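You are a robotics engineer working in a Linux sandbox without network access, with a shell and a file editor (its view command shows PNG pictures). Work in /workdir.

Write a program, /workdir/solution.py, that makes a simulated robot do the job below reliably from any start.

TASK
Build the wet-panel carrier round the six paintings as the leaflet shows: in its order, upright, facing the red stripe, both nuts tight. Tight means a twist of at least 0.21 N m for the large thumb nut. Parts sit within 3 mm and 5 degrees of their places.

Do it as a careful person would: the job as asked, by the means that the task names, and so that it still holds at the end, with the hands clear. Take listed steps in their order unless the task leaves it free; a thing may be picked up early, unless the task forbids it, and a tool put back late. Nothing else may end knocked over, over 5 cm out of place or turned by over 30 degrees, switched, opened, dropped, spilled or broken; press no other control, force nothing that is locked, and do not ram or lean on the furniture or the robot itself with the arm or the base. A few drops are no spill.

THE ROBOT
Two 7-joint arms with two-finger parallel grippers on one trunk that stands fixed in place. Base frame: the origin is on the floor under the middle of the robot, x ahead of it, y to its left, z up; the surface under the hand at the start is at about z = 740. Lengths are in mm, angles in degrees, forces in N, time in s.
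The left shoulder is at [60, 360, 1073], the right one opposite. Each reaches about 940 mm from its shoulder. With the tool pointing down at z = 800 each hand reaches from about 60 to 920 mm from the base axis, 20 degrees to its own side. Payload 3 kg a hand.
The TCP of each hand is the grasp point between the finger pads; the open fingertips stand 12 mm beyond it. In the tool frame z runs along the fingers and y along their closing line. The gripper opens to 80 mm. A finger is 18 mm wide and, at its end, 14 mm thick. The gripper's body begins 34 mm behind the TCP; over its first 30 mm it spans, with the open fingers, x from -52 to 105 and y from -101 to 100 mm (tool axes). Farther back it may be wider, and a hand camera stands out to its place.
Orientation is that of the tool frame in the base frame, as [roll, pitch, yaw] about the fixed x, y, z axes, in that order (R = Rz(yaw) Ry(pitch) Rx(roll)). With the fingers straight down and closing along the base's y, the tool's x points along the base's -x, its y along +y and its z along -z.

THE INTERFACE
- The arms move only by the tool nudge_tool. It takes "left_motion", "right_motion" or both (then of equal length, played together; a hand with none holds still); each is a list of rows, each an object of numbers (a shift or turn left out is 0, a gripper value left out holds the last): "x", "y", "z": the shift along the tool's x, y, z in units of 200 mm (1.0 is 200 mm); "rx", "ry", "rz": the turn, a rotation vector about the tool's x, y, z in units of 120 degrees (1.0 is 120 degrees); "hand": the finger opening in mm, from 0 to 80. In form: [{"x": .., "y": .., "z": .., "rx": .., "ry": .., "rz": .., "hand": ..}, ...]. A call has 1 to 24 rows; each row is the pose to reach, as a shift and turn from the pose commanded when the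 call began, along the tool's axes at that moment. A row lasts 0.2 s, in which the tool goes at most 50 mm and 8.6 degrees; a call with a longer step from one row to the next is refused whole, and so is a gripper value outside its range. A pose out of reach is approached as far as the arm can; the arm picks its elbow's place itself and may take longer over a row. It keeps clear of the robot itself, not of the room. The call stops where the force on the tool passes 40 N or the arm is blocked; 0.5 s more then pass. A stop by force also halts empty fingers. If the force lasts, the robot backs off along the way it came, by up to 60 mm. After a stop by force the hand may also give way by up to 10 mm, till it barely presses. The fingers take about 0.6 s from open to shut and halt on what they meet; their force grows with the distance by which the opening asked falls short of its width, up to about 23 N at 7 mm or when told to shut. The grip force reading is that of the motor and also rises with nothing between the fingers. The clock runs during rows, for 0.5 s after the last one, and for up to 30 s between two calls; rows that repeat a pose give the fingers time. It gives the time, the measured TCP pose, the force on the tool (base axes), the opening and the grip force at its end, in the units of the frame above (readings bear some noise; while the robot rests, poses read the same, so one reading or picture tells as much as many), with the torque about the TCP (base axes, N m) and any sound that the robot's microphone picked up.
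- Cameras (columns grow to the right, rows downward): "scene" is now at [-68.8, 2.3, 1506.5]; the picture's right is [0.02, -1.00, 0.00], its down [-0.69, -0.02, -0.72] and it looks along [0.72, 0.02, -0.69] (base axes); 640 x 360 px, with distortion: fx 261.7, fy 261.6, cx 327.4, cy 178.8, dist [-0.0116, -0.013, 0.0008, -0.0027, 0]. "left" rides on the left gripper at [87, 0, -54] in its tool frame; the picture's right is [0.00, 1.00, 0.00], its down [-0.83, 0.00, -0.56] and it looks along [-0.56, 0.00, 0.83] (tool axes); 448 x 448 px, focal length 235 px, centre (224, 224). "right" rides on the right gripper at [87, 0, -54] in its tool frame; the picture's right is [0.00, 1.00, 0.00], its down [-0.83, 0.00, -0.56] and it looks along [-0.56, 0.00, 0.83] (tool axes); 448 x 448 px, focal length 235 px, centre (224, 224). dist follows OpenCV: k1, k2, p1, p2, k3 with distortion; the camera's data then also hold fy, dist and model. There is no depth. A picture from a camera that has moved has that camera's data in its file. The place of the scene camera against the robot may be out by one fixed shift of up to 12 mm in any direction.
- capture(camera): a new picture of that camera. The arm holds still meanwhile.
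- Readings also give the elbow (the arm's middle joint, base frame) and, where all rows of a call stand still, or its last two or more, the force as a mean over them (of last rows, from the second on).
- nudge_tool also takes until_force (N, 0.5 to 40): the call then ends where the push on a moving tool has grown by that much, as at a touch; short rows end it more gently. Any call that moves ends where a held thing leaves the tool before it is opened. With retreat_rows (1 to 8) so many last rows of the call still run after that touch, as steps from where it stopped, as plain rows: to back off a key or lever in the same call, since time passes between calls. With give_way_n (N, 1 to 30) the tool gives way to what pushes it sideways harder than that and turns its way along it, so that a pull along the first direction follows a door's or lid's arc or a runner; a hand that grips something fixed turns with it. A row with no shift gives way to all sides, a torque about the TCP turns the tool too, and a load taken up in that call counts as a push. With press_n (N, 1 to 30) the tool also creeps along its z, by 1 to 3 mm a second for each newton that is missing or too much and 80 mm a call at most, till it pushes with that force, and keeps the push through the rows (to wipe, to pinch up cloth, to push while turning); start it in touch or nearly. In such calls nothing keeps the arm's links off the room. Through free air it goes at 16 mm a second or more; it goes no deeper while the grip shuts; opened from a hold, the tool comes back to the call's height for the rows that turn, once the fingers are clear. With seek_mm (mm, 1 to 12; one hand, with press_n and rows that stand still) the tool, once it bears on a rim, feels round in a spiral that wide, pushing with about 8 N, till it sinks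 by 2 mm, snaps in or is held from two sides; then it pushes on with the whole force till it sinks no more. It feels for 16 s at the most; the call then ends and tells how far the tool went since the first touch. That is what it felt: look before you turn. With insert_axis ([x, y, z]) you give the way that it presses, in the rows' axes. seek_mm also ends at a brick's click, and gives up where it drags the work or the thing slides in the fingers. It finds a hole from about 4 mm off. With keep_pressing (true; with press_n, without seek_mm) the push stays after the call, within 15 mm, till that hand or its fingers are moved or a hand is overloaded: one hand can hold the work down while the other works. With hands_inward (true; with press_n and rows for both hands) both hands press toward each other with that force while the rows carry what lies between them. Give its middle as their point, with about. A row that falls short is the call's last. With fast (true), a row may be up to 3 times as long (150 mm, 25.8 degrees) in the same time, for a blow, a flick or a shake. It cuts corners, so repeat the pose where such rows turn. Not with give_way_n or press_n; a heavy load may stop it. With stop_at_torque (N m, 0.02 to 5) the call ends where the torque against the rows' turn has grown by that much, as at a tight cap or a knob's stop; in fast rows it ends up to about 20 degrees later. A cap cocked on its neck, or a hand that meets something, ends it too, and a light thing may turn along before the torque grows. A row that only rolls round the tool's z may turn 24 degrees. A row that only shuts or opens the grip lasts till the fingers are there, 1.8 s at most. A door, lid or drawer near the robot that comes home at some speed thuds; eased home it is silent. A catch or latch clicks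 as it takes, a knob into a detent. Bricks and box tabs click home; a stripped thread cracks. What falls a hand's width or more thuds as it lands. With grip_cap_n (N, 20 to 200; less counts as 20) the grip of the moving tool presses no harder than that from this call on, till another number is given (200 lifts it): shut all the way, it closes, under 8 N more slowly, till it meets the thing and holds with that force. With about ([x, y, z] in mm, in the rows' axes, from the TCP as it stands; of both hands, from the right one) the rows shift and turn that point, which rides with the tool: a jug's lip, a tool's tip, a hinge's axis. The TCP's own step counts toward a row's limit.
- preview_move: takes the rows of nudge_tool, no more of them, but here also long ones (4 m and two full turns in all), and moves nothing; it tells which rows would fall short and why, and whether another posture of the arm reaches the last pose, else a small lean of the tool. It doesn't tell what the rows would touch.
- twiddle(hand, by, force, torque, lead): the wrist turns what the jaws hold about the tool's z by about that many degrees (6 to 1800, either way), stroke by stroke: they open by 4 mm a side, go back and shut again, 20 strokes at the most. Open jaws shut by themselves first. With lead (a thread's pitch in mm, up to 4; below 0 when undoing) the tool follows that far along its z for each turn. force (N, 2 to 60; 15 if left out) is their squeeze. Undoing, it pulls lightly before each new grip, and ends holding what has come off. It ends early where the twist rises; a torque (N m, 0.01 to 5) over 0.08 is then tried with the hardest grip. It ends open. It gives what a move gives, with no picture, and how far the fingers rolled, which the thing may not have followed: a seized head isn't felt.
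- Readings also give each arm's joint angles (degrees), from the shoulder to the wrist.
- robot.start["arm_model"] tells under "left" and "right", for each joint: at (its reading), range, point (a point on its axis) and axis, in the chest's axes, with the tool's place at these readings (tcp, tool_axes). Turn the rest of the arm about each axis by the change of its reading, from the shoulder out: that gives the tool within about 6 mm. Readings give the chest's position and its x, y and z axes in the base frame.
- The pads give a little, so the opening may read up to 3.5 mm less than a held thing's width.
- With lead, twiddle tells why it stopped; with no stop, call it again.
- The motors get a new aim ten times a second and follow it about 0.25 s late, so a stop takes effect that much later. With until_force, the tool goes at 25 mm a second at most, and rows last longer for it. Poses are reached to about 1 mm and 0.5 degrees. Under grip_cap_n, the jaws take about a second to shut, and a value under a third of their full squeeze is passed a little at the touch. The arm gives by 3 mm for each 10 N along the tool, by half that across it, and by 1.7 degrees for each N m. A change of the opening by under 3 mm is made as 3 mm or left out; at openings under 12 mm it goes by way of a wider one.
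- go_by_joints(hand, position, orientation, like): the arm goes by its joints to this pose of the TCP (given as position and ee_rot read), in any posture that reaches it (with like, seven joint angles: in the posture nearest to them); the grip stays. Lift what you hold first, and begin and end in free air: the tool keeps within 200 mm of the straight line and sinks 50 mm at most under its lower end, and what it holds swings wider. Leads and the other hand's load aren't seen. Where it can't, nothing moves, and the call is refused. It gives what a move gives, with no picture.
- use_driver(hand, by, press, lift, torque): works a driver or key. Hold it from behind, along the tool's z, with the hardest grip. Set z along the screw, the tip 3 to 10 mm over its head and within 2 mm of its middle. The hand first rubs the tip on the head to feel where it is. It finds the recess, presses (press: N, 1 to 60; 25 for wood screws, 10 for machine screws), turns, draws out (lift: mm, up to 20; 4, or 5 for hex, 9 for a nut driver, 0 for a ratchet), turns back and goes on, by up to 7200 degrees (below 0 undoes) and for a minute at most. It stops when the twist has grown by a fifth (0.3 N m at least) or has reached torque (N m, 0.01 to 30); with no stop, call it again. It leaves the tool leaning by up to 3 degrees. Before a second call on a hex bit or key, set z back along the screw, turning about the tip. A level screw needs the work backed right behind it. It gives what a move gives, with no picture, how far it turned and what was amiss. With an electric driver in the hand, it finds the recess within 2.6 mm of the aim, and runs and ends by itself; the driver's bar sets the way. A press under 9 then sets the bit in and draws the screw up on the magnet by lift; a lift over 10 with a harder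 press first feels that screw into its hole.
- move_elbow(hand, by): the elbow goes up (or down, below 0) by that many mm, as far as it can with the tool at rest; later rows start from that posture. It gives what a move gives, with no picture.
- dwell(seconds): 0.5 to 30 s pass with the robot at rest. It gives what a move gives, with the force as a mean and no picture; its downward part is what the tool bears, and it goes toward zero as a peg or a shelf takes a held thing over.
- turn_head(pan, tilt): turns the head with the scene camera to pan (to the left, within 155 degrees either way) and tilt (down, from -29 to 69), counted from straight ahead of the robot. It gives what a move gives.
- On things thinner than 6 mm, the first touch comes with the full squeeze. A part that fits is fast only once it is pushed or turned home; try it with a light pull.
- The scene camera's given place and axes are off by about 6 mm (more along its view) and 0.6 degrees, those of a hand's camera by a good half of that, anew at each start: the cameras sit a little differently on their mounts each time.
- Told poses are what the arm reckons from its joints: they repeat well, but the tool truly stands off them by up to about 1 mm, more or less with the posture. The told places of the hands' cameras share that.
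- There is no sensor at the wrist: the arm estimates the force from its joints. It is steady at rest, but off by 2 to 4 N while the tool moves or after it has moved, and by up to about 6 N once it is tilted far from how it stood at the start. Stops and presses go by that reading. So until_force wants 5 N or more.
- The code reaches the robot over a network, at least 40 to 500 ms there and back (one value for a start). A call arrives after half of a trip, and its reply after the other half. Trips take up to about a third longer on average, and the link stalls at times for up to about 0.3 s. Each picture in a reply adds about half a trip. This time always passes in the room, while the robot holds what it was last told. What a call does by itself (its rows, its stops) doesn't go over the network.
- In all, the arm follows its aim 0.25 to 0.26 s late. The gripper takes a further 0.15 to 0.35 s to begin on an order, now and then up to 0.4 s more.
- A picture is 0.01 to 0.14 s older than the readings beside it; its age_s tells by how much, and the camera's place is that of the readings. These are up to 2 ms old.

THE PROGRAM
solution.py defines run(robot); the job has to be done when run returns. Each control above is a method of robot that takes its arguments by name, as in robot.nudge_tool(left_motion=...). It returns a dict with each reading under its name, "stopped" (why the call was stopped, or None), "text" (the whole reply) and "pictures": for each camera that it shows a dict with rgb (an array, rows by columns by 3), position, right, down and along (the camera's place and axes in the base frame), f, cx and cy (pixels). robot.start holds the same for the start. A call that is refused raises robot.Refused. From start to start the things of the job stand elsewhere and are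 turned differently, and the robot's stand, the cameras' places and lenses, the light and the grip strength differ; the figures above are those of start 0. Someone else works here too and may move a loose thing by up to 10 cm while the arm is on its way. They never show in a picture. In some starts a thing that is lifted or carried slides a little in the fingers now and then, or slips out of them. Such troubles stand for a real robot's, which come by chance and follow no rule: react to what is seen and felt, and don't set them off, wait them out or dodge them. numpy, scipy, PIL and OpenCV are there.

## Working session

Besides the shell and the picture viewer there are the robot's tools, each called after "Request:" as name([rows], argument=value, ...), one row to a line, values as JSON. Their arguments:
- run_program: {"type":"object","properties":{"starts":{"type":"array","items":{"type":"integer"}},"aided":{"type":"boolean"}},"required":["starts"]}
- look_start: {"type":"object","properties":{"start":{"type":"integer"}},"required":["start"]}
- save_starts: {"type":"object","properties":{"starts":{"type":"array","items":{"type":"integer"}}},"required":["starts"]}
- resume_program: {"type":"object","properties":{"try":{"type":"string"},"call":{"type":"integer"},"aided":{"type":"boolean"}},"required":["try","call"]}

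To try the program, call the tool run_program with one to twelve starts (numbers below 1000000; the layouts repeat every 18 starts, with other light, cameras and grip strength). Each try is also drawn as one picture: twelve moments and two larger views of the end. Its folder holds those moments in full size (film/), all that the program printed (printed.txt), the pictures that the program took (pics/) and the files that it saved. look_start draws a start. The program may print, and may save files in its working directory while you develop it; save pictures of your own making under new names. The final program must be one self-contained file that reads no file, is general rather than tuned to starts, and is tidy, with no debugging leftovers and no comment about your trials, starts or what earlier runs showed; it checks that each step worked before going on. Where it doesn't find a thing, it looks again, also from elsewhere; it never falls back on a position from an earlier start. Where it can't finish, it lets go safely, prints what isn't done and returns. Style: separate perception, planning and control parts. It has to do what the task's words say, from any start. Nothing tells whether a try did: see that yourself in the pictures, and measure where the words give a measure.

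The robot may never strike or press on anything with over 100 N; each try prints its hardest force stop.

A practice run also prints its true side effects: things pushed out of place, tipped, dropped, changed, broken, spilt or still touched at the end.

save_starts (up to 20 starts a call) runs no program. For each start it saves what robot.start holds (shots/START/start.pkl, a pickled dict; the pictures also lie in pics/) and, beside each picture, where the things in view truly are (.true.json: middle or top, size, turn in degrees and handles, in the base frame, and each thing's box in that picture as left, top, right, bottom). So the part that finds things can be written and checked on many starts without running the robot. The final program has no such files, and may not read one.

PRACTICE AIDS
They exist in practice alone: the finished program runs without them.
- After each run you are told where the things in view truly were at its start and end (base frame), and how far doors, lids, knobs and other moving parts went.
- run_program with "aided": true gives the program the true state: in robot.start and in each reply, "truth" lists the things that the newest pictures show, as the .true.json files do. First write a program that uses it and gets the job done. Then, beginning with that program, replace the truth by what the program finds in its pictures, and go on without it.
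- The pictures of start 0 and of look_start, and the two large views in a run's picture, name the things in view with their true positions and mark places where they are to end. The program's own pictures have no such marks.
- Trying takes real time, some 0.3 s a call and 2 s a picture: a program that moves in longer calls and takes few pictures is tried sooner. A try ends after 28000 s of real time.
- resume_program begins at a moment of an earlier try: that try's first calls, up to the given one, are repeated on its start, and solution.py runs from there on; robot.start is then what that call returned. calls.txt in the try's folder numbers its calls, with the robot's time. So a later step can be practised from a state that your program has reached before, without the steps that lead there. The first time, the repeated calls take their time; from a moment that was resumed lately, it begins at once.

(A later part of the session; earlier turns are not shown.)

```bash
cd /workdir; cat src/e_planning.py
```

```text
# =====================================================================================
# Planning: grips, places and the site to build on
# =====================================================================================

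Grip = namedtuple("Grip", "cost end pose")
Choice = namedtuple("Choice", "cost hand part grip seat")
Chore = namedtuple("Chore", "part goal")
Stroke = namedtuple("Stroke", "hand grip side shift poses")

# For each kind: the opening to come with, the width between the pads, the opening to let go with, the
# lift that frees it, and the heights above its seat at which it goes in and at which it may be let go.
Handling = namedtuple("Handling", "opening width release lift entry drop")
HANDLING = {
    "wall": Handling(44, 16, 30, 18, 14, 0),
    "guard": Handling(16, 4, 12, 22, 120, 35),
    "painting": Handling(24, 4, 12, 22, 120, 35),
    "bar": Handling(70, 48, 62, 12, 54, 0),
    "handle": Handling(34, 12.4, 26, 12, 42, 0),
    "nut": Handling(44, 27, 38, 12, 25, 7),
    "floor": Handling(36, 6, 30, 0, 0, 0),
}

# The leaflet's steps: the name of the part, and its places on the floor, each with the poses that fill it.
LEAFLET = [("wall", [[frame(side * WALL_X, 0, FLOOR_TOP, 90 + 90 * side)] for side in (-1, 1)]),
           ("guard", [[frame(0, y, FLOOR_TOP, turn) for turn in (0, 180)] for y in GROOVE_Y[[0, -1]]])]
LEAFLET += [(colour + " painting", [[frame(0, y, FLOOR_TOP)]])
            for colour, y in zip(("purple", "blue", "green", "yellow", "orange", "red"), GROOVE_Y[1:])]
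LEAFLET += [("bar", [[frame(0, 0, BAR_SEAT, turn) for turn in (0, 180)]]),
            ("handle", [[frame(0, 0, HANDLE_SEAT, turn) for turn in (0, 180)]]),
            ("nut", [[frame(side * ROD_X, 0, NUT_SEAT, turn) for turn in range(0, 360, 45)] for side in (-1, 1)])]


def grip_list(ends, *ways):
    """Grips from each end of a part. A way is a cost, a shift along the part, a height and a lean."""
    return sorted((Grip(cost, end, frame(yaw=end) @ tool_pose(shift, 0, height, 0, lean))
                   for end in ends for cost, shift, height, lean in ways), key=lambda grip: grip.cost)


GRIPS = {
    "wall": grip_list((90, -90), (0, -36, 88, 0), (1, -50, 88, 0), (2, 36, 88, 0), (3, -27, 107, 0), (4, -45, 100, 15)),
    "guard": grip_list((0, 180), (0, 0, 22, -20), (1.5, 76, 33, -55), (2, 78, 35, -48), (3, 79, 38, -38)),
    "painting": grip_list((0, 180), (0, 0, 80, 0), (1, -20, 80, 0)),
    "bar": grip_list((0, 180), (0, -30, 13.5, 0), (0.5, -52, 13.5, 0), (0.5, -5, 13.5, 0), (1.5, 25, 13.5, 0),
                     (2, 52, 13.5, 0), (2, -48, 15.5, 15), (3, 45, 16.5, -30)),
    "handle": grip_list((0, 180), (0, -15, 46, 0), (0.5, 0, 46, 0), (1, -22, 46, 0), (1.5, 22, 46, 0), (2, -22, 46, 15)),
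    "nut": grip_list(range(0, 360, 15), (0, 0, 14, 0), (2, -1, 16, 14), (2, 1, 16, -14), (4, 2, 17, -28), (5, 0, 17.5, 0)),
    "floor": grip_list(range(0, 360, 30), (0, 0, 143, 0), (1, 0, 143, -18), (2, 0, 143, -35), (2, 0, 150, 0)),
}
# Half the angle of one turn of a nut, and how far behind a drawn rod the floor's point of turning lies.
SWING = 44.0
TRAIL = 245.0


def middle_grip(grip):
    """The grip on a guard's middle that faces the same way as another grip."""
    return next(middle for middle in GRIPS["guard"] if middle.end == grip.end)


def empty_room(hand, parts, front=None):
    return Room(hand, parts, PARK, {name: 80.0 for name in HANDS}, front)


def strain(room, poses, opening, enough=12.0):
    """The cost of coming near the limits of reach and room at these poses; infinite beyond them."""
    reach = min(reach_left(room.hand, pose) for pose in poses)
    if reach < 4:
        return np.inf
    spare = min(room.spare(pose, opening, loaded=False) for pose in poses)
    return np.inf if spare < 2 else (max(24 - reach, 0) / 10) ** 2 + (max(enough - spare, 0) / 5) ** 2


def backed(tool):
    """The pose from which a hand looks before it takes a thing, and to which it draws back afterwards."""
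    return raised(tool @ frame(z=-25), 35)


def taking_poses(pose, grip, kind):
    tool = pose @ grip.pose
    return [tool, tool @ frame(z=-25), raised(tool @ frame(z=-25), 17), raised(tool, HANDLING[kind].lift + 15)]


def seating_strain(room, kind, grip, floor, seat):
    """The cost of bringing a part to its seat with a grip. A nut's rod shows poorly from over the handle."""
    handling = HANDLING[kind]
    if floor is None:
        return strain(room, taking_poses(seat, grip, kind), handling.release)
    tool = floor @ seat @ (middle_grip(grip) if kind == "guard" else grip).pose
    blind = max(120 - np.linalg.norm(apply(inverse(floor) @ tool, CAMERA_MOUNT[:3, 3])[:2]), 0) / 55 * (kind == "nut")
    return blind + strain(room, [raised(tool, height) for height in (handling.drop, handling.entry)], handling.release, 4.0)


def choose(parts, part, seats, floor=None, moved=None):
    """The best hand, grip and seat for a part. The seats count from the floor's pose, or else lie on the table.

    moved is a holder that goes along with the part.
    """
    best = Choice(np.inf, None, part, None, None)
    for hand in HANDS:
        room = empty_room(hand, [thing for thing in parts if not thing.rides_on(moved or part)])
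        bias = np.linalg.norm(part.world()[:3, 3] - shoulder(hand)) / 2000
        for grip in GRIPS[part.kind]:
            if grip.cost + bias >= best.cost:
                break
            cost = grip.cost + bias + strain(room, taking_poses(part.world(), grip, part.kind), HANDLING[part.kind].opening)
            for seat in seats:
                total = cost + seating_strain(room, part.kind, grip, floor, seat) if cost < best.cost else np.inf
                if total < best.cost:
                    best = Choice(total, hand, part, grip, seat)
    return best


def of_kind(parts, *kinds):
    return [part for part in parts if part.kind in kinds]


def floor_of(parts):
    return of_kind(parts, "floor")[0]


def open_steps(parts):
    """The leaflet's steps that are still to do: the parts that are left for each, and its empty places."""
    floor = floor_of(parts)
    for name, places in LEAFLET:
        named = [part for part in parts if part.name == name]
        empty = [seats for seats in places
                 if not any(part.parent is floor and np.linalg.norm((part.pose - seats[0])[:2, 3]) < 8 for part in named)]
        if empty:
            yield [part for part in named if part.parent is not floor], empty


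def pairing(parts, left, places):
    """The cheapest way to share out the places of a step among the parts that are left for it."""
    floor = floor_of(parts).pose
    ways = [[choose(parts, part, seats, floor) for part, seats in zip(order, places)] for order in itertools.permutations(left)]
    return min(ways, key=lambda choices: sum(min(choice.cost, 1000) for choice in choices))


def next_choice(parts, left, places):
    return min(pairing(parts, left, places), key=lambda choice: choice.cost)


def turning_choice(parts, side):
    """The cost, the hand and the yaw on the floor about which it can turn a nut to and fro."""
    floor, answers = floor_of(parts).pose, []
    for hand, yaw in itertools.product(HANDS, (0, 180)):
        poses = [floor @ tool_pose(side * ROD_X, 0, NUT_SEAT + 20, yaw + turn) for turn in (-SWING, 0, SWING)]
        answers.append((strain(empty_room(hand, of_kind(parts, "leaflet")), poses, 38)
                        - min(reach_left(hand, pose) for pose in poses) / 2000, hand, yaw))
    return min(answers)


def rehearse(parts):
    """Puts the walls and panels among these parts in their places. Returns the cost, and the hand's boxes at the grips."""
    total, boxes = sum(turning_choice(parts, side)[0] for side in (-1, 1)), []
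    while total < np.inf:
        left, places = next(open_steps(parts), ([], []))
        if not left or left[0].kind in SMALL:
            break
        choice = next_choice(parts, left, places)
        total += choice.cost
        if choice.hand:
            taking = choice.part.world() @ choice.grip.pose
            boxes += [(taking, PALM_BOXES), (taking, finger_boxes(HANDLING[choice.part.kind].opening))]
            choice.part.parent, choice.part.pose = floor_of(parts), choice.seat
    return total, boxes


def loose(parts):
    """The small parts that lie on the table."""
    return [part for part in of_kind(parts, *SMALL) if part.parent is None]


def footprints(parts, base, poses):
    """The boxes of a thing on the table and of all that it bears, at each of the poses."""
    return [(pose @ inverse(base.pose) @ part.world(), part.shape.hull) for pose in poses for part in parts if part.rides_on(base)]


def lies_in(area, part, pose):
    """Whether a part keeps to the area, save for a rim so narrow that it would stand firm at a table's edge."""
    corners = apply(pose, box_corners(np.array(part.shape.bounds)) * 0.8)[:, :2]
    return bool((corners >= area[0]).all() and (corners <= area[1]).all())


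def perch(parts, area, choice):
    """A free place, away from the table's edge, to stand a guard while the fingers go from its corner to its middle; or None."""
    guard, room = choice.part, empty_room(choice.hand, [part for part in parts if part is not choice.part])
    start, corner, middle = guard.world(), choice.grip.pose, middle_grip(choice.grip).pose
    grid = itertools.product(np.arange(area[0][0], area[1][0], 15), np.arange(area[0][1], area[1][1], 30), range(-90, 91, 15))
    spots = sorted((np.hypot(x - start[0, 3], y - start[1, 3]) / 200 + abs(turn) / 60, x, y, turn) for x, y, turn in grid)
    best = (np.inf, None)
    for cost, x, y, turn in spots:
        spot = frame(x, y, TABLE, yaw_of(start) + turn)
        if cost > best[0]:
            break
        if lies_in(area, guard, spot) and Solids([(spot, guard.shape.hull)]).gap_to(room.things) > 20:
            poses = [spot @ corner, blend(choice.hand, spot @ corner, spot @ middle, 0.5), spot @ middle]
            cost += strain(room, poses + [raised(pose, 40) for pose in poses[::2]], HANDLING["guard"].opening, 20.0)
            cost += max(90 - min(x - area[0][0], y - area[0][1], area[1][1] - y), 0) / 40
            best = min(best, (cost, spot), key=lambda answer: answer[0])
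    return best[1]


def rack_goal(parts, rack):
    """Where a rack has to be drawn to, across its paintings' faces, for all of them to be in reach; None if they are."""
    def reach(pose):
        return min((max(min(reach_left(hand, tool) for tool in taking_poses(pose @ part.pose, grip, "painting"))
                        for hand in HANDS for grip in GRIPS["painting"])
                    for part in of_kind(parts, "painting") if part.parent is rack), default=np.inf)

    poses = [rack.pose @ frame(y=shift) for shift in sorted(range(-150, 151, 5), key=abs)]
    return None if reach(rack.pose) > 8 else next((pose for pose in poses if reach(pose) > 24), None)


def rods_of(floor):
    return apply(floor, [(-ROD_X, 0, 0), (ROD_X, 0, 0)])


def site_miss(floor, site):
    return np.linalg.norm(rods_of(floor) - rods_of(site), axis=1)


def drawn(floor, side, shift):
    """The floor's poses while one of its rods is drawn by a shift; it follows like a trailer."""
    rod, tail = apply(floor, [(side * ROD_X, 0, 0), (side * (ROD_X - TRAIL), 0, 0)])
    count, poses = int(np.linalg.norm(shift) / 12) + 1, []
    for _ in range(count):
        rod = rod + shift / count
        ahead = unit(rod - tail)
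        tail = rod - TRAIL * ahead
        poses.append(frame(*(rod - ROD_X * ahead), np.degrees(np.arctan2(side * ahead[1], side * ahead[0]))))
    return poses


def next_stroke(parts, floor, site):
    """The pull at a rod that takes the floor from this pose nearest to its site; None if no rod can be held."""
    options = []
    for side, miss in zip((-1, 1), rods_of(site) - rods_of(floor)):
        shift = miss * min(1, 55 / max(abs(miss @ floor[:3, 1]), 1), 130 / max(np.linalg.norm(miss), 1))
        poses = drawn(floor, side, shift)
        options.append((np.linalg.norm(site_miss(poses[-1], site)), side, shift, poses))
    others = [part for part in parts if not part.rides_on(floor_of(parts))]
    for left, side, shift, poses in sorted(options, key=lambda option: option[0]):
        if left > np.linalg.norm(site_miss(floor, site)) - 3:
            break
        best = (np.inf, None, None)
        for hand in HANDS:
            room = empty_room(hand, others)
            for grip in GRIPS["floor"]:
                tool = floor @ frame(side * ROD_X) @ grip.pose
                cost = grip.cost + np.linalg.norm(tool[:3, 3] - shoulder(hand)) / 2000 + abs(wrap(grip.end - 90 - 90 * side)) / 400
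                if cost < best[0]:
                    cost += strain(room, [tool, backed(tool), frame(*shift) @ tool], HANDLING["floor"].opening)
                    best = min(best, (cost, hand, frame(side * ROD_X) @ grip.pose), key=lambda answer: answer[0])
        if best[1]:
            return Stroke(best[1], best[2], side, shift, poses)
    return None


def floor_way(parts, site, fixed):
    """The number of strokes and the floor's poses on its way to a site, clear of the fixed solids; None if there is none."""
    floor = floor_of(parts)
    poses, wanted = [floor.pose], min(Solids(footprints(parts, floor, [floor.pose])).gap_to(fixed) - 2, 12)
    for count in range(9):
        if site_miss(poses[-1], site).max() < 7:
            return count, poses[1:] + [site] * (count > 0)
        stroke = next_stroke(parts, poses[-1], site)
        if stroke is None or Solids(footprints(parts, floor, stroke.poses)).gap_to(fixed) < wanted:
            break
        poses += stroke.poses
    return None


def likely_sites(parts, area, fixed):
    """Poses of the floor at which both hands reach all over it, with a rough cost; the cheapest first."""
    floor, small = floor_of(parts), [Solids.of_parts([part]) for part in loose(parts)]
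    sites = [(0.0, floor.pose)]
    for dx, dy, turn in itertools.product(range(-220, 101, 20), range(-200, 201, 25), (0, -12, 12, -25, 25, -40, 40)):
        site = frame(dx, dy) @ floor.pose @ frame(yaw=turn)
        reach = min(max(reach_left(hand, site @ tool_pose(0, y, 230, yaw)) for yaw in (0, 180)) for hand in HANDS for y in (-45, 45))
        if reach > 4 and lies_in(area, floor, site) and site_miss(floor.pose, site).max() > 15:
            solids = Solids(footprints(parts, floor, [site]))
            if solids.gap_to(fixed) > 14:
                sites.append((2 + site_miss(floor.pose, site).sum() / 80 + 3 * (max(24 - reach, 0) / 10) ** 2
                              + sum(3 * (solids.gap_to(part) < 12) for part in small), site))
    return sorted(sites, key=lambda entry: entry[0])


def later_cost(built, part):
    """The cost of taking a small part to the place that falls to it, once the parts that come before it are in theirs."""
    there = list(built)
    for left, places in open_steps(built):
        if part in left:
            return next(choice.cost for choice in pairing(there, left, places) if choice.part is part)
< truncated lines 296-364 >
...or part in loose(built))


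def preparation(parts, area):
    """The chores that bring everything within reach: small parts aside, the floor to its site, the racks nearer.

    None if no way is found.
    """
    floor = floor_of(parts)
    pulls = [Chore(rack, goal) for rack in of_kind(parts, "rack") for goal in [rack_goal(parts, rack)] if goal is not None]
    rack_sweep = [box for rack, goal in pulls for box in footprints(parts, rack, [rack.pose, goal])]
    fixed = Solids(rack_sweep + [(part.world(), part.shape.hull) for part in parts
                                 if not part.rides_on(floor) and part.kind not in SMALL])
    best, rehearsed = (np.inf, None), 0
    for rough, site in likely_sites(parts, area, fixed):
        if rough > best[0] or rehearsed >= (8 if best[1] else 40):
            break
        found = floor_way(parts, site, fixed)
        if found is None:
            continue
        count, poses = found
        drags = [Chore(floor, site)] * (count > 0) + pulls
        cost, chores = clearing(parts, area, drags, rack_sweep + footprints(parts, floor, poses))
        DEBUG.append(("site", rough, site, count, cost, len(chores)))  #dbg
        best = min(best, (cost + 1.5 * count, chores + drags if cost < np.inf else None), key=lambda answer: answer[0])
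        rehearsed += 1
    return best[1]


# =====================================================================================
# Planning: setting up a part that has fallen
# =====================================================================================

# A pinch is a grip and the stance in which it lets a part be set down. It helps if that is, or is well on the way to, upright.
Pinch = namedtuple("Pinch", "cost helps stance pose")
Carry = namedtuple("Carry", "hand grip width spot")
Push = namedtuple("Push", "hand gap poses")
# A cost, how far from a slab's side and from its top the fingers take it, and their lean.
CORNER_WAYS = ((0, 14, 14, 45), (0.3, 14, 14, 30), (0.3, 14, 14, 60), (0.6, 15, 25, 72), (0.6, 30, 15, 10),
               (2, 1, 4, 50), (2, 0, 7, 66))
# The points by which small parts are rolled over. A cost and the fingers' leans before and after; a cost and a place on the pads.
ROLL_POINTS = {"nut": [(0, 0, 9)], "handle": [(-50, 0, 23), (50, 0, 23)], "bar": []}
ROLLS = ((0, 30, -58), (0.4, 30, -50), (0.8, -50, 30), (4, 0, 0))
PAD_PLACES = ((0, 0, 0), (0.3, 0, 5), (0.6, 0, 9), (1.2, 5.5, 10), (1.2, -5.5, 10))
# The tilt up to which a part is taken in the usual way, how much wider than a part the fingers come to pinch it, and
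# how far from the table's edge a slab's middle has to stay.
ASKEW, PINCH_PLAY, EDGE_MARGIN = 12.0, 13.0, 22.0


def corner_pinches(kind):
    """Pinches on a slab's faces near a corner, which stand it upright or on its side."""
    (middle, width, _, height), pinches = SLABS[kind], []
    for turn in {"guard": (0, 180), "painting": (0,), "wall": (0, 90, -90)}[kind]:
        stance, sideways = frame(pitch=turn) @ inverse(middle), turn % 180 > 0
        wide, high = (height, width) if sideways else (width, height)
        for end, camera, (cost, along, down, lean) in itertools.product((0, 180), (0, 180), CORNER_WAYS):
            tool = frame(yaw=end) @ tool_pose(wide - along, 0, max(high - down, 0), 0, -lean) @ frame(yaw=camera)
            if Solids([(tool, PALM_BOXES)]).lowest() > 5 - high:
                pinches.append(Pinch(cost + 4 * sideways, not sideways, stance, inverse(stance) @ tool))
    return pinches


def rolling_pinches(kind, pose):
    """Pinches that roll a small part toward upright about the closing line, as far as the hand can, or carry it as it lies."""
    heading, tilt, pinches = np.degrees(np.arctan2(pose[1, 2], pose[0, 2])), tilt_of(pose), []
    rolls = ROLLS if tilt > 60 else ((0, tilt / 2, -tilt / 2), (0, -tilt / 2, tilt / 2))
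    for point, turn in itertools.product(ROLL_POINTS[kind], range(0, 360, 30 if tilt > 160 else 180)):
        for (cost, before, after), (depth_cost, x, z) in itertools.product(rolls, PAD_PLACES):
            grip = inverse(pose) @ tool_pose(*apply(pose, point), heading + turn, before) @ frame(-x, 0, -z)
            stance = tool_pose(0, 0, 0, 0, after) @ inverse(grip)
            stance = on_table(Part(kind, stance), stance)
            helps = tilt_of(stance) < max(tilt - 50, 1)
            hand = Solids([(stance @ grip, np.concatenate([finger_boxes(HANDLING[kind].width), PALM_BOXES]))])
            if (helps or before == after) and hand.lowest() > TABLE - 1.5:
                pinches.append(Pinch(cost + depth_cost, helps, stance, grip))
    return pinches


def empty_places(parts, part):
    return next(places for left, places in open_steps(parts) if part in left)


def step_cost(parts, part):
    """The cost of taking a part from where it is to one of the empty places of its step."""
    return min(choose(parts, part, seats, floor_of(parts).pose).cost for seats in empty_places(parts, part))


def astray(parts, part):
    """Whether a part lies about, or is a slab that stands where it can't be taken in the usual way."""
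    if part.parent is None and part.kind in SLABS:
        return tilt_of(part.pose) > 3 or step_cost(parts, part) == np.inf
    return part in loose(parts) and tilt_of(part.pose) > ASKEW


class Rescue:
    """Plans the next move toward setting a part upright: it is pinched and set down at a free place in a better stance."""

    def __init__(self, parts, part, area, front, linkages, failed=()):
        """failed holds the poses of the tool at which pinches have come to nothing."""
        self.parts, self.part, self.area, self.front, self.linkages, self.failed = parts, part, area, front, linkages, failed
        self.rooms = [empty_room(hand, [thing for thing in parts if thing is not part], front) for hand in HANDS]
        self.width = HANDLING[part.kind].width

    def pinches(self, pose):
        return rolling_pinches(self.part.kind, pose)

    def plan(self):
        """A carry; None if there is none."""
        xs = np.arange(self.area[0][0] + 60, self.area[1][0] - 60, 20)
        best = sorted(self.fitting(self.part.pose, 2.0), key=lambda answer: answer[0])[:4]
        return next(filter(None, (self.carry(room, pinch.pose, self.width, pinch.stance, xs) for _, room, pinch in best)), None)

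    def fitting(self, pose, wanted):
        """The pinches that fit the part at a pose with the wanted room, each with its cost and the room of its hand."""
        for room, pinch in itertools.product(self.rooms, self.pinches(pose)):
            tools = [pose @ pinch.pose @ frame(z=-back) for back in (0, 25, 50)]
            if all(room.spare(tool, self.width + PINCH_PLAY) > wanted for tool in tools):
                leeway = min(self.linkages[room.hand].leeway(room.hand, tool) for tool in tools[::2] + [raised(tools[0], 120)])
                if leeway > wanted:
                    spare = room.spare(tools[0], self.width + PINCH_PLAY)
                    again = sum(np.abs(to_twist(inverse(tool) @ tools[0])).max() < 20 for tool in self.failed)
                    yield pinch.cost + max(15 - leeway, 0) / 5 + max(12 - spare, 0) / 4 + 5 * again, room, pinch

    def next_cost(self, pose):
        """The cost of going on from a pose of the part."""
        if (abs(pose[2, 2]) if self.part.kind == "guard" else pose[2, 2]) < 0.9:
            return 0.0 if any(pinch.helps for _, _, pinch in self.fitting(pose, 8.0)) else np.inf
        twin = Part(self.part.kind, on_table(self.part, upright(pose)), name=self.part.name)
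        return step_cost([twin if part is self.part else part for part in self.parts], twin) / 2

    def carry(self, room, grip, width, stance, xs):
        """A carry with a grip to the best free place near by, in a stance and at one of the xs; None if there is none."""
        (low, high), start, best = self.area, middle_of(self.part), (np.inf, None)
        grid = itertools.product(xs, np.arange(low[1] + 75, high[1] - 75, 30))
        for way_cost, x, y in sorted((np.hypot(x - start[0], y - start[1]) / 250, x, y) for x, y in grid):
            for yaw in range(0, 360, 20) if way_cost < best[0] else ():
                pose = on_table(self.part, frame(x, y, 0, yaw) @ stance)
                gap, tool = Solids([(pose, self.part.shape.hull)]).gap_to(room.things), raised(pose @ grip, 3)
                cost = way_cost + max(50 - gap, 0) / 20 if gap > 15 else np.inf
                if cost < best[0]:
                    cost += strain(room, [tool, tool @ frame(z=-50), raised(tool, 80)], width + PINCH_PLAY, 15.0)
                if cost < best[0]:
                    best = min(best, (cost + self.next_cost(pose), Carry(room.hand, grip, width, pose)), key=lambda answer: answer[0])
        return best[1]


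class SlabRescue(Rescue):
    """If no finger gets under a slab, it first has to overhang the table's edge.

    A guard is carried there by its edges, and the wider slabs are slid there.
    """

    def __init__(self, parts, part, *more):
        super().__init__(parts, part, *more)
        self.corners, self.slab = corner_pinches(part.kind), part.pose @ SLABS[part.kind][0]
        self.footing = frame(*self.slab[:2, 3], TABLE, yaw_of(self.slab))
        self.flat = inverse(self.footing) @ on_table(part, levelled(part, SLABS[part.kind][0][:3, 1]))
        self.gap = 8.0 if part.kind == "guard" else 40.0

    def pinches(self, pose):
        return self.corners

    def plan(self):
        """A carry, a push, or a chore that clears the way for one; None if nothing helps."""
        plan = super().plan()
        if plan is None and self.front and abs(self.slab[2, 1]) > 0.9:
            plan = self.carrying() or self.pushing() or self.chore()
        return plan

    def edge_grips(self, pose):
        """The rooms and grips of the hands that can take a lying guard at a pose by its two long edges."""
        slab = pose @ SLABS["guard"][0]
        if self.part.kind == "guard" and abs(slab[2, 2]) < 0.12 and abs(slab[2, 0]) < 0.2:
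            for along, turn, room in itertools.product((0, 25, -25, 45, -45), (0, 180), self.rooms):
                tool = tool_pose(*apply(slab, (along, 0, 0)) + 10.3 * Z, yaw_of(slab) + turn)
                if strain(room, [raised(tool, 4), raised(tool, 50)], GUARD_HEIGHT + PINCH_PLAY) < 4:
                    yield room, inverse(pose) @ tool

    def carrying(self):
        xs, best = [self.front + EDGE_MARGIN], itertools.islice(self.edge_grips(self.part.pose), 4)
        return next(filter(None, (self.carry(room, grip, GUARD_HEIGHT, self.flat, xs) for room, grip in best)), None)

    def presses(self):
        """The hands' rooms, and tool poses over the slab's footing at which the fingertips press on it; the best first."""
        _, width, half, height = SLABS[self.part.kind]
        places = ((0, 0), (0.4, 0), (-0.4, 0), (0, 0.5), (0, -0.5), (0.7, 0), (-0.7, 0))
        points = apply(inverse(self.footing) @ self.slab, [(x * width, half * np.sign(self.slab[2, 1]), z * height) for x, z in places])
        return [(room, tool_pose(*point + (1 + abs(lean) / 6) * Z, turn, lean) @ frame(z=-12))
                for lean in (0, -20, 20) for point in points for turn in range(0, 360, 45) for room in self.rooms]

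    def can_press(self, room, tool):
        return tool[0, 3] > self.front + 10 and reach_left(room.hand, tool) > 8 and room.spare(tool, self.gap) > 4

    def swept(self, footing):
        """The box that has to be free for the slab to lie on a footing."""
        corners = apply(self.flat, box_corners(np.array(self.part.shape.bounds)))
        return footing, np.array([[corners.min(0), corners.max(0) + 30 * Z]])

    def way_out(self):
        """The footings over which the slab can be slid to where it can be taken, drawing away from what it lies on; or None."""
        presses, last_x = self.presses(), min(self.front + EDGE_MARGIN, self.footing[0, 3])
        heap, seen, order = [(0.0, 0, 0.0, [self.footing], -np.inf)], set(), itertools.count(1)
        while heap and len(seen) < 5000:
            _, _, cost, footings, before = heapq.heappop(heap)
            footing, (x, y) = footings[-1], footings[-1][:2, 3]
            cell = round(x / 12), round(y / 12), round(yaw_of(footing) / 12)
            if cell in seen or len(footings) > 1 and not (x < self.area[1][0] and self.area[0][1] < y < self.area[1][1]):
                continue
            gaps = Solids([self.swept(footing)]).gaps_to(self.rooms[0].things)
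            if (gaps < np.minimum(before - 0.3, 3)).any():
                continue
            seen.add(cell)
            index = next((index for index, (room, tool) in enumerate(presses) if self.can_press(room, footing @ tool)), None)
            if index is None:
                continue
            presses.insert(0, presses.pop(index))
            if len(footings) > 1 and (gaps.min() > 25 and any(self.edge_grips(footing @ self.flat))
                                      or x <= last_x and any(self.fitting(footing @ self.flat, 8.0))):
                return footings
            steps = [frame(x=15), frame(x=-15), frame(y=15), frame(y=-15), frame(yaw=12), frame(yaw=-12)]
            for price, after in zip((1, 1, 1, 1, 1.6, 1.6, 1), [footing @ step for step in steps] + [frame(x=-15) @ footing]):
                after[0, 3] = max(after[0, 3], last_x)
                total = cost + price * (1 + np.clip(25 - gaps.min(), 0, 25) / 40)
                heapq.heappush(heap, (total + (after[0, 3] - last_x) / 8, next(order), total, footings + [after], gaps))
        return None

    def pushing(self):
        """The first stretch of the way out, as far as one press takes the slab before it is looked at again."""
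        footings = itertools.takewhile(lambda footing: abs(wrap(yaw_of(footing) - yaw_of(self.footing))) < 50, self.way_out() or [])
        footings, answers = list(footings)[:14], [(-np.inf, None)]
        for index, (room, tool) in enumerate(self.presses()):
            poses = list(itertools.takewhile(lambda pose: self.can_press(room, pose), (footing @ tool for footing in footings)))
            if len(poses) > 1:
                answers.append((len(poses) - index / 40, Push(room.hand, self.gap, poses)))
        return max(answers, key=lambda answer: answer[0])[1]

    def chore(self):
        """A small part to put aside because it blocks the way out."""
        part, fixed = self.part, [thing for thing in self.parts if thing not in loose(self.parts)]
        footings = SlabRescue(fixed, part, self.area, self.front, self.linkages).way_out()
        if footings is None:
            return None
        seated = Part(part.kind, empty_places(self.parts, part)[0][0], floor_of(self.parts), part.name)
        parts = [thing for thing in self.parts if thing is not part] + [seated, Part(part.kind, part.pose, name="obstacle")]
        return next(iter(clearing(parts, self.area, [], [self.swept(footing) for footing in footings])[1]), None)
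```

```bash
cd /workdir; cat src/h_job.py
```

```text
# =====================================================================================
# The job
# =====================================================================================

class Job:
    """Works through the leaflet. After trouble it puts back what it holds and tries again, if need be after a new look round."""

    ATTEMPTS, TRIES_OF_A_STEP = 25, 6

    def __init__(self, robot):
        self.arms = Arms(robot)
        self.bench = Bench(self.arms)
        self.homes, self.tight, self.prepared, self.failed_pinches = {}, set(), False, []
        self.origin = self.gripped = None

    @property
    def parts(self):
        return self.bench.parts

    def run(self):
        for hand in HANDS:
            self.arms.move(hand, raised(self.arms.tools[hand], max(1080 - self.arms.tools[hand][2, 3], 0)), PARK[hand])
        failures, failed_looks, unsure = Counter(), 0, True
        for _ in range(self.ATTEMPTS):
            try:
                if unsure:
                    failed_looks += 1
                    self.bench.survey()
                    failed_looks = 0
                self.recover()
                self.prepare()
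                self.assemble()
                self.fasten()
                break
            except (Trouble, self.arms.robot.Refused) as trouble:
                print("Trouble:", trouble)
                note("trouble", trouble)  #dbg
                self.withdraw()
                step = sum(part.base.kind == "floor" for part in self.parts)
                failures[step] += 1
                unsure = isinstance(trouble, Missing) or self.bench.lost or failed_looks > 0 or failures[step] % 2 == 0
                if failed_looks > 1 or failures[step] == self.TRIES_OF_A_STEP:
                    break
        for hand in HANDS:
            self.bench.park(hand)

    def undone(self):
        if not self.parts:
            return ["all steps"]
        return [left[0].name for left, _ in open_steps(self.parts)] + ["tightening the nuts"] * (len(self.tight) < 2)

    # ---- taking and letting go

    def reach(self, hand, pose, gap=None):
        self.bench.park(other(hand))
        self.arms.travel(self.bench.room(hand), pose, gap)

    def close_on(self, hand, part, grip, kind):
        """Comes over a part, looks, and shuts the fingers on it. grip is the tool's pose in the part's frame."""
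        arms, handling = self.arms, HANDLING[kind]
        if tilt_of(part.world()) > ASKEW:
            raise Missing(f"the {part.name} lies askew")
        self.reach(hand, backed(part.world() @ grip), handling.opening)
        self.bench.check_loose(self.bench.sight(hand, part))
        goal = upright(part.world()) @ grip
        if self.bench.room(hand, part).spare(goal, handling.opening) < 0:
            raise Trouble(f"there is no room to take the {part.name}")
        for pose, force in ((goal @ frame(z=-25), 14.0), (goal, 9.0)):
            if arms.feel(hand, pose, force) and np.linalg.norm(arms.tools[hand][:3, 3] - pose[:3, 3]) > 2:
                raise Missing(f"the fingers met something at the {part.name}")
        arms.grip(hand, 0)
        if not self.holds(hand, handling.width):
            raise Missing(f"the fingers missed the {part.name}")
        if kind in LONG:
            self.bench.check_along(hand, part)
        part.pose = upright(part.pose)

    def holds(self, hand, width):
        return max(width - 4, 1.2) < self.arms.gaps[hand] < width + 3

    def check_hold(self, hand, part):
        if not self.holds(hand, HANDLING[part.kind].width):
            raise Trouble(f"the {part.name} has slipped out")

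    def take(self, choice):
        hand, part, arms = choice.hand, choice.part, self.arms
        self.close_on(hand, part, choice.grip.pose, part.kind)
        self.origin = (part.parent, part.pose)
        self.hold(hand, part, choice.grip.pose)
        stuck = arms.feel(hand, raised(arms.aims[hand], HANDLING[part.kind].lift), 14.0)
        self.refit(hand, part)
        if stuck:
            raise Trouble(f"the {part.name} doesn't come free")
        slide = to_twist(part.pose @ choice.grip.pose)
        if part.kind in SMALL and (slide[2] > 4 or abs(slide[4]) > 7):
            raise Trouble(f"the {part.name} has slid toward the fingertips")

    def hold(self, hand, part, grip):
        part.parent, part.pose = hand, inverse(grip)
        self.gripped = part.pose

    def refit(self, hand, part, base=None, slides=None):
        """Looks at the held part and, if given, at what lies under it. Returns the views."""
        self.check_hold(hand, part)
        views = self.bench.fit_held(hand, part, self.gripped, slides)
        self.gripped = part.pose
        if base is self.bench.floor:
            self.bench.check_floor(views)
        if base is not None:
            self.bench.fit_over(views, part, base)
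        return views

    def let_go(self, hand, part, parent, pose):
        """Opens the fingers on a part that now belongs at a pose on its parent, and draws the hand out."""
        arms = self.arms
        arms.grip(hand, HANDLING[part.kind].release)
        part.parent, part.pose = parent, pose
        if parent is self.bench.floor:
            arms.move(hand, raised(arms.aims[hand], max(TABLE + 175 - arms.aims[hand][2, 3], 40)), step=15.0)
        else:
            self.back_off(hand)

    def back_off(self, hand):
        start = self.arms.aims[hand]
        self.arms.move(hand, start @ frame(z=-25), backed(start), step=15.0)

    def over(self, part, base, pose, height, aside=(0, 0)):
        """The tool's pose that holds a part at a height over a pose on a base, or on the table if the base is None."""
        return (base.world() if base else np.eye(4)) @ frame(*aside, height) @ pose @ inverse(part.pose)

    def height_over(self, part, base, pose):
        return (self.arms.tools[part.parent] - self.over(part, base, pose, 0))[2, 3]

    def lower_onto(self, hand, part, base, pose, height, tolerance):
        """Lowers a part from a height to a pose on a base, with a fresh look and a slightly different aim at each try."""
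        arms, foot = self.arms, (0, 0, part.shape.bounds[0][2])
        for aside in ((0, 0), (0, 0), (0.7, 0.7), (-0.7, -0.7), (0.7, -0.7), (-0.7, 0.7)):
            arms.move(hand, self.over(part, base, pose, height + 3), step=10.0)
            self.refit(hand, part, base)
            if base is self.bench.floor and self.bench.room(hand, part).spare(self.over(part, base, pose, 0)) < 0:
                raise Trouble(f"the {part.name} has turned too far in the fingers")
            arms.settle(hand, self.over(part, base, pose, height, aside), apply(part.pose, foot), tolerance, 5)
            arms.press_down(hand, self.height_over(part, base, pose) + 0.5, 7.0, 2.0)
            self.refit(hand, part, base)
            left = part.world(arms.tools)[2, 3] - (base.world() @ pose if base else pose)[2, 3]
            note("lowered", part, left, tilt_of(part.world(arms.tools)))  #dbg
            if left < 2.5 and tilt_of(part.world(arms.tools)) < 2.5:
                return
            arms.move(hand, raised(arms.aims[hand], height + 6 - left), step=5.0)
        raise Trouble(f"the {part.name} doesn't go in")

    def set_down(self, hand, part, base, pose):
        """Puts the held part on the table, or back in its holder."""
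        height = HANDLING[part.kind].lift - 3
        self.reach(hand, self.over(part, base, pose, height + 15))
        self.refit(hand, part, base)
        self.lower_onto(hand, part, base, pose, height, 0.4 if base else 2.0)
        self.let_go(hand, part, base, pose)

    def withdraw(self):
        """After trouble: frees the hands, puts back what they hold and lifts them clear."""
        arms = self.arms
        for hand in HANDS:
            for part in [part for part in self.parts if part.parent == hand]:
                if self.holds(hand, HANDLING[part.kind].width) and tilt_of(self.origin[1]) < 3:
                    try:
                        self.lift_clear(hand)
                        self.set_down(hand, part, *self.origin)
                    except (Trouble, arms.robot.Refused) as trouble:
                        print("Trouble:", trouble)
                if part.held:
                    if arms.gaps[hand] > 1.2:
                        arms.feel(hand, raised(arms.aims[hand], TABLE - arms.aims[hand][2, 3]), 8.0)
                    self.bench.lost[part] = part.world(arms.tools)
                    part.parent, part.pose = self.origin
            arms.grip(hand, min(arms.gaps[hand] + 10, 80))
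            if tilt_of(arms.aims[hand] @ DOWN) > 25:
                arms.feel(hand, arms.aims[hand] @ frame(z=-45), 20.0, 8.0)
            self.lift_clear(hand, 1000 * bool(self.bench.lost))

    def lift_clear(self, hand, least=0):
        """Raises a hand straight up till it and its load are clear of everything, and to a least height."""
        room, start = self.bench.room(hand), self.arms.aims[hand]
        height = next((height for height in range(0, 200, 10) if room.spare(raised(start, height)) > 15), 200)
        if height or start[2, 3] < least:
            self.arms.feel(hand, raised(start, max(height, least - start[2, 3])), 20.0, 8.0)

    # ---- setting up what has fallen

    def recover(self):
        bench = self.bench
        for part in [part for part in self.parts if astray(self.parts, part) or part in bench.unchecked and not part.parent]:
            rescue = SlabRescue if part.kind in SLABS else Rescue
            for _ in range(14):
                bench.inspect(part)
                if not astray(self.parts, part):
                    break
                plan = rescue(self.parts, part, bench.area, bench.front, self.arms.linkages, self.failed_pinches).plan()
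                note("rescue", part, plan, self)  #dbg
                if isinstance(plan, Carry):
                    self.carry(part, plan)
                elif isinstance(plan, Push):
                    self.slide(part, plan)
                elif isinstance(plan, Chore):
                    self.put_aside(*plan)
                else:
                    raise Trouble(f"the {part.name} lies where it can't be had")
            else:
                raise Trouble(f"the {part.name} can't be set upright")

    def slide(self, part, push):
        """Slides a lying slab along with the fingertips on its face."""
        arms, hand, start = self.arms, push.hand, push.poses[0]
        top = apply(part.pose, box_corners(np.array(part.shape.bounds)))[:, 2].max()
        self.reach(hand, raised(start, top + 32 - start[2, 3]), push.gap)
        arms.feel(hand, raised(start, -3), 6.0, 2.0)
        for before, pose in zip([start] + push.poses, push.poses):
            if not arms.follow(hand, [raised(pose, arms.aims[hand][2, 3] - pose[2, 3])], step=5.0, turn=3.0, press_n=9.0):
                break
            part.pose = pose @ inverse(before) @ part.pose
        arms.follow(hand, [raised(arms.aims[hand], 50)], step=15.0)

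    def carry(self, part, plan):
        """Takes a part that lies about and sets it down on the table."""
        arms, hand, tool = self.arms, plan.hand, part.pose @ plan.grip
        self.failed_pinches.append(tool)
        self.reach(hand, tool @ frame(z=-50), plan.width + PINCH_PLAY)
        if arms.feel(hand, tool, 9.0, 3.0) and np.linalg.norm(arms.tools[hand][:3, 3] - tool[:3, 3]) > 3:
            raise Missing(f"the fingers met something at the {part.name}")
        arms.grip(hand, 0)
        if not self.holds(hand, plan.width):
            raise Missing(f"the fingers missed the {part.name}")
        self.failed_pinches.pop()
        self.origin = None, plan.spot
        self.hold(hand, part, plan.grip)
        self.lift_clear(hand)
        self.reach(hand, raised(plan.spot, 70) @ plan.grip)
        if not self.holds(hand, plan.width):
            raise Trouble(f"the {part.name} has slipped out")
        arms.press_down(hand, 73, 6.0, 3.0)
        arms.grip(hand, plan.width + PINCH_PLAY)
        part.parent, part.pose = self.origin
        arms.move(hand, arms.aims[hand] @ frame(z=-50), step=10.0)

    # ---- bringing things within reach

    def prepare(self):
        for rack in of_kind(self.parts, "rack"):
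            self.homes.setdefault(rack, rack.pose)
        for _ in range(4):
            if self.prepared and feasible(self.parts) or next(open_steps(self.parts), None) is None:
                return
            chores = preparation(self.parts, self.bench.area)
            note("plan", chores)  #dbg
            if chores is None:
                raise Trouble("no way is found to bring all parts within reach")
            for part, goal in chores:
                {"floor": self.drag_floor, "rack": self.drag_rack}.get(part.kind, self.put_aside)(part, goal)
            self.prepared = True

    def put_aside(self, part, spot):
        choice = choose(self.parts, part, [spot, spot @ frame(yaw=180)])
        if choice.hand is None:
            raise Trouble(f"the {part.name} can't be put aside")
        self.take(choice)
        self.set_down(choice.hand, part, None, choice.seat)
        self.bench.sight(choice.hand, part)

    def drag_floor(self, floor, site):
        """Draws the floor to its site by its rods, stroke by stroke."""
        arms = self.arms
        for _ in range(12):
            stroke = next_stroke(self.parts, floor.pose, site)
            if stroke is None or site_miss(floor.pose, site).max() < 7:
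                return
            hand = stroke.hand
            self.close_on(hand, floor, stroke.grip, "floor")
            start = arms.aims[hand]
            arms.follow(hand, [raised(start, 1.5), frame(*stroke.shift) @ raised(start, 1.5)], step=5.0, until_force=20.0)
            moved = (arms.tools[hand][:3, 3] - start[:3, 3]) * [1, 1, 0]
            floor.pose = drawn(floor.pose, stroke.side, moved)[-1]
            arms.move(hand, frame(*moved) @ start)
            arms.grip(hand, HANDLING["floor"].release)
            self.back_off(hand)
            self.bench.sight(hand, floor, 10.0, 5.0)

    def drag_rack(self, rack, goal):
        """Draws a rack along its length by one of its paintings."""
        arms = self.arms
        shift = rack.pose[:3, 1] * ((goal[:3, 3] - rack.pose[:3, 3]) @ rack.pose[:3, 1])
        choice = min((choose(self.parts, part, [frame(*shift) @ part.world()], moved=rack)
                      for part in of_kind(self.parts, "painting") if part.parent is rack), key=lambda choice: choice.cost)
        if choice.hand is None:
            raise Trouble("a rack can't be drawn nearer")
        hand = choice.hand
        self.close_on(hand, choice.part, choice.grip.pose, "painting")
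        start = arms.aims[hand]
        arms.follow(hand, [frame(*shift) @ start], step=4.0, until_force=20.0)
        rack.pose = frame(*(arms.tools[hand][:3, 3] - start[:3, 3]) * [1, 1, 0]) @ rack.pose
        arms.grip(hand, HANDLING["painting"].opening)
        self.back_off(hand)
        self.bench.sight(hand, choice.part, 9.0, 5.0)

    def return_rack(self, rack):
        """Pushes a rack back to where it stood, by its last painting."""
        home, left = self.homes[rack], [part for part in self.parts if part.parent is rack]
        if len(left) == 1 and abs((home[:3, 3] - rack.pose[:3, 3]) @ rack.pose[:3, 1]) > 15:
            way_back = Solids(footprints(self.parts, rack, [home]))
            if way_back.gap_to(Solids.of_parts([part for part in self.parts if not part.rides_on(rack)])) > 5:
                self.drag_rack(rack, home)

    # ---- the leaflet's steps

    def assemble(self):
        seating = {"wall": self.seat_wall, "guard": self.seat_panel, "painting": self.seat_panel,
                   "bar": self.seat_on_rods, "handle": self.seat_on_rods, "nut": self.start_nut}
        while True:
            left, places = next(open_steps(self.parts), ([], []))
            if not left:
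                return
            if left[0].kind == "painting" and left[0].parent in self.homes:
                self.return_rack(left[0].parent)
            choice = next_choice(self.parts, left, places)
            note("choice", choice, self)  #dbg
            if choice.hand is None:
                raise Trouble(f"the {choice.part.name} is out of reach")
            (self.take_guard if choice.part.kind == "guard" else self.take)(choice)
            seating[choice.part.kind](choice.hand, choice.part, choice.seat)

    def confirm(self, hand, part, seat):
        """Checks that a part that was let go sits on its seat. If that doesn't show, it is pressed home and felt."""
        arms, floor = self.arms, self.bench.floor
        miss = self.bench.seat_miss(hand, part, seat)
        note("confirm", part, miss, self)  #dbg
        if miss < 2.2:
            return
        top = HANDLE_HEIGHT - 2 if part.kind == "handle" else part.shape.bounds[1][2]
        aside = 30 * np.sign(apply(inverse(floor.pose @ seat), arms.tools[hand][:3, 3])[1]) * (part.kind == "wall")
        goal = tool_pose(*apply(floor.pose @ seat, (0, aside, top + 12)), yaw_of(arms.tools[hand] @ DOWN))
        above = raised(goal, max(arms.aims[hand][2, 3] - goal[2, 3], 45))
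        arms.move(hand, above, gap=0)
        arms.press_down(hand, above[2, 3] - goal[2, 3] + 1, 9.0, 3.0)
        proud = arms.tools[hand][2, 3] - goal[2, 3]
        note("pressed", part, proud)  #dbg
        arms.move(hand, above, step=15.0)
        if proud > 2.5:
            self.bench.lost[part] = part.world()
            raise Trouble(f"the {part.name} isn't down on its seat")

    def seat_wall(self, hand, wall, seat):
        floor = self.bench.floor
        self.reach(hand, self.over(wall, floor, seat, 40))
        self.refit(hand, wall, floor)
        self.lower_onto(hand, wall, floor, seat, TENON + 2, 0.5)
        self.let_go(hand, wall, floor, seat)
        self.confirm(hand, wall, seat)

    def take_guard(self, choice):
        """In its rack a guard can be had only by a corner. It is stood on the table and taken again by its middle."""
        arms, hand, guard, middle = self.arms, choice.hand, choice.part, middle_grip(choice.grip)
        if choice.grip is middle:
            return self.take(choice)
        spot = perch(self.parts, self.bench.area, choice)
        note("perch", spot[:2, 3], yaw_of(spot))  #dbg
        if spot is None:
            raise Trouble("there is no room to stand the guard")
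        self.take(choice)
        self.reach(hand, raised(spot, 25) @ choice.grip.pose)
        self.bench.check_loose(self.refit(hand, guard))
        arms.press_down(hand, 26, 6.0, 2.0)
        self.check_hold(hand, guard)
        arms.grip(hand, 13)
        guard.parent, guard.pose = self.origin = None, spot
        arms.move(hand, spot @ middle.pose, step=12.0, turn=4.0)
        arms.grip(hand, 0)
        self.hold(hand, guard, middle.pose)
        arms.move(hand, raised(arms.aims[hand], 15), step=10.0)
        self.refit(hand, guard, slides=[STILL, SHIFTED])

    def seat_panel(self, hand, panel, seat):
        floor = self.bench.floor
        self.reach(hand, self.over(panel, floor, seat, WALL_HEIGHT + 35, (0, -9 * np.sign(seat[1, 3]))))
        for _ in range(5):
            self.refit(hand, panel, floor)
            self.level(hand, panel, seat)
            if self.dip(hand, panel, seat):
                self.slide_down(hand, panel, seat)
                self.let_go(hand, panel, floor, seat)
                return self.confirm(hand, panel, seat)
            self.arms.move(hand, raised(self.arms.aims[hand], 45), step=6.0)
        raise Trouble(f"the {panel.name} doesn't enter its grooves")

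    def level(self, hand, panel, seat):
        """Rests a panel on the walls' tops beside its grooves. That sets it level and tells how low it hangs in the fingers."""
        arms = self.arms
        rest = self.bench.mouth(seat) @ frame(y=-9 * np.sign(seat[1, 3] * seat[0, 0]))
        arms.move(hand, raised(rest, 30) @ inverse(panel.pose), step=10.0)
        arms.press_down(hand, 42, 6.0, 2.0)
        pose = panel.world(arms.tools)
        note("level", panel, pose[2, 3] - rest[2, 3], self)  #dbg
        self.gripped = panel.pose = inverse(arms.tools[hand]) @ raised(pose, rest[2, 3] - pose[2, 3])
        arms.move(hand, raised(arms.aims[hand], 7), step=7.0)

    def dip(self, hand, panel, seat):
        """Dips a panel into its grooves, the corner under the camera first. True if it went in."""
        arms, bench = self.arms, self.bench
        near = np.sign(apply(inverse(panel.pose), CAMERA_MOUNT[:3, 3])[0])

        def goal(height, shift=0.0, tilt=0.0):
            corner = frame(near * (75 + shift), 0, height, pitch=near * tilt)
            return bench.mouth(seat) @ corner @ frame(-near * 75) @ inverse(panel.pose)

        arms.move(hand, goal(6, -2.3, 3.5), step=12.0)
        self.refit(hand, panel, bench.floor, [STILL])
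        corner = apply(panel.pose, (near * 75, 0, 0))
        arms.settle(hand, goal(2.5, -2.3, 3.5), corner, 0.35, 5)
        depth = 20 if panel.kind == "guard" else 9
        free = not arms.feel(hand, raised(arms.aims[hand], -8), 7.0, 1.5)
        free = free and arms.follow(hand, [goal(-5.5, 1.2, 3.5), goal(-5.5, 1.2), goal(-depth)], step=1.5, turn=0.7, until_force=7.0)
        self.refit(hand, panel, bench.floor)
        pushed = apply(panel.pose, (near * 75, 0, 0)) - corner
        note("dipped", panel, free, pushed)  #dbg
        return free and abs(pushed[0]) < 1.4 and abs(pushed[2]) < 3.5

    def slide_down(self, hand, panel, seat):
        """Lowers a panel in its grooves as far as the fingers fit."""
        arms, room = self.arms, self.bench.room(hand, panel)
        top = self.bench.mouth(seat) @ inverse(panel.pose)
        depth = next((depth for depth in range(int(WALL_HEIGHT), 50, -1)
                      if room.spare(raised(top, -depth), HANDLING[panel.kind].release) > 2.5), 50)
        for _ in range(3):
            if not arms.feel(hand, raised(top, -depth), 8.0):
                break
        note("slid", panel, depth, self.height_over(panel, self.bench.floor, seat))  #dbg
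        if arms.tools[hand][2, 3] > top[2, 3] - depth + 5:
            raise Trouble(f"the {panel.name} sticks in its grooves")

    def seat_on_rods(self, hand, part, seat):
        floor, above = self.bench.floor, ROD_TOP - seat[2, 3]
        beside = [self.over(part, floor, seat, above + 20, (0, aside)) for aside in (45, -45)]
        self.reach(hand, max(beside, key=lambda pose: reach_left(hand, pose)))
        self.refit(hand, part, floor)
        self.lower_onto(hand, part, floor, seat, above + (2.5 if part.kind == "handle" else 1.0), 0.4)
        self.let_go(hand, part, floor, seat)
        self.confirm(hand, part, seat)

    def start_nut(self, hand, nut, seat):
        """Sets a nut on its rod, down to where the thread takes it."""
        arms, floor = self.arms, self.bench.floor
        start = raised(seat, THREAD_START - NUT_SEAT)
        above = ROD_TOP - THREAD_START
        self.reach(hand, self.over(nut, floor, start, above + 25))
        for attempt in range(4):
            arms.move(hand, self.over(nut, floor, start, above + 14), step=10.0)
            self.refit(hand, nut, floor)
            arms.settle(hand, self.over(nut, floor, start, above + 2.5), apply(nut.pose, (0, 0, 0)), 0.35, 5)
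            arms.press_down(hand, self.height_over(nut, floor, start) + 0.5, 6.0, 1.5)
            left = self.height_over(nut, floor, start)
            drop = left - above + 0.5
            if attempt % 2 == 0 and 1.2 < abs(drop) < 5:
                self.bench.fit_touch(hand, nut, drop)
                self.gripped = nut.pose
            elif left > 3:
                arms.seek(hand)
            note("nut", attempt, left, self.height_over(nut, floor, start))  #dbg
            if self.height_over(nut, floor, start) < 3:
                self.refit(hand, nut, floor)
                miss = inverse(floor.pose @ start) @ nut.world(arms.tools)
                note("nutmiss", miss[:3, 3], tilt_of(miss))  #dbg
                if np.linalg.norm(miss[:2, 3]) > 3.5 or tilt_of(miss) > 7:
                    raise Trouble("a nut has gone down beside its rod")
                return self.let_go(hand, nut, floor, start)
            arms.move(hand, raised(arms.aims[hand], 8), step=5.0)
        raise Trouble("a nut doesn't go on its rod")

    def fasten(self):
        """Runs both nuts down before either is tightened, so that the bar comes down level."""
        nuts = of_kind(self.parts, "nut")
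        for nut in nuts + nuts[:1]:
            self.run_down(nut, NUT_SEAT + (2.2 if nut is nuts[0] and nut.pose[2, 3] > NUT_SEAT + 4 else 1.2))
        for nut in nuts + nuts[:1]:
            self.tighten(nut)

    def come_to(self, nut, height):
        """Brings the open hand round a nut, with its TCP at a height over the nut's foot.

        Returns the hand, and its pose as a function of a turn about the rod.
        """
        arms, bench = self.arms, self.bench
        side = np.sign(nut.pose[0, 3])
        _, hand, yaw = turning_choice(self.parts, side)
        if np.linalg.norm((arms.tools[hand] - nut.world())[:2, 3]) > 10:
            self.reach(hand, bench.floor.pose @ tool_pose(side * ROD_X, 0, NUT_SEAT + 60, yaw), 40)
        arms.move(hand, bench.floor.pose @ tool_pose(side * ROD_X, 0, NUT_SEAT + 45, yaw), step=15.0, gap=40)
        bench.fit_nut(hand, nut)

        def pose(turn):
            return bench.floor.pose @ tool_pose(side * ROD_X, 0, nut.pose[2, 3] + height, yaw + turn)

        arms.move(hand, pose(0), step=10.0)
        return hand, pose

    def shut_on(self, hand, nut):
        """Shuts the fingers where a nut should stand on its rod. If they don't meet it, it counts as lost."""
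        self.arms.grip(hand, 0)
        if not self.holds(hand, HANDLING["nut"].width):
            self.bench.lost[nut] = nut.world()
            raise Missing("a nut isn't on its rod")

    def run_down(self, nut, height):
        for _ in range(6):
            before = nut.pose[2, 3]
            if before < height + 0.3:
                return
            hand, _ = self.come_to(nut, 20)
            self.shut_on(hand, nut)
            self.arms.grip(hand, 40)
            stopped = self.arms.twiddle(hand, float(np.clip((nut.pose[2, 3] - height) * 360, 90, 900)))
            self.arms.move(hand, raised(self.arms.aims[hand], 22), step=15.0)
            self.bench.fit_nut(hand, nut)
            if nut.pose[2, 3] < NUT_SEAT + 2.5 and (stopped or before - nut.pose[2, 3] < 0.3):
                return
        raise Trouble("a nut doesn't run down")

    def tighten(self, nut):
        """Turns a nut with the hardest grip till it stands and the pads ride over its knurls, which makes the opening waver."""
        arms, slips = self.arms, 0
        hand, pose = self.come_to(nut, 15)
        for stroke in range(16):
            if stroke % 4 == 3:
                hand, pose = self.come_to(nut, 15)
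            arms.move(hand, pose(SWING), turn=8.0)
            self.shut_on(hand, nut)
            gaps = [arms.gaps[hand]]
            for turn in (24, 15, 4, -5, -17, -25, -36, -SWING):
                arms.follow(hand, [pose(turn)], turn=4.0)
                gaps.append(arms.gaps[hand])
            note("stroke", gaps, arms.reply[hand + "_moment"], nut, self)  #dbg
            arms.grip(hand, 38)
            changes = np.diff(gaps)
            slips += min(changes[changes > 0].sum(), -changes[changes < 0].sum()) > 0.35
            if slips >= (2 if nut in self.tight else 3):
                arms.move(hand, pose(0), raised(pose(0), 45), turn=8.0)
                self.tight.add(nut)
                return
        raise Trouble("a nut doesn't get tight")


def run(robot):
    job = Job(robot)
    try:
        job.run()
    except (Trouble, robot.Refused) as trouble:
        print("Trouble:", trouble)
    undone = job.undone()
    print("Not done: " + ", ".join(undone) if undone else "The carrier is built and both nuts are tight.")
```

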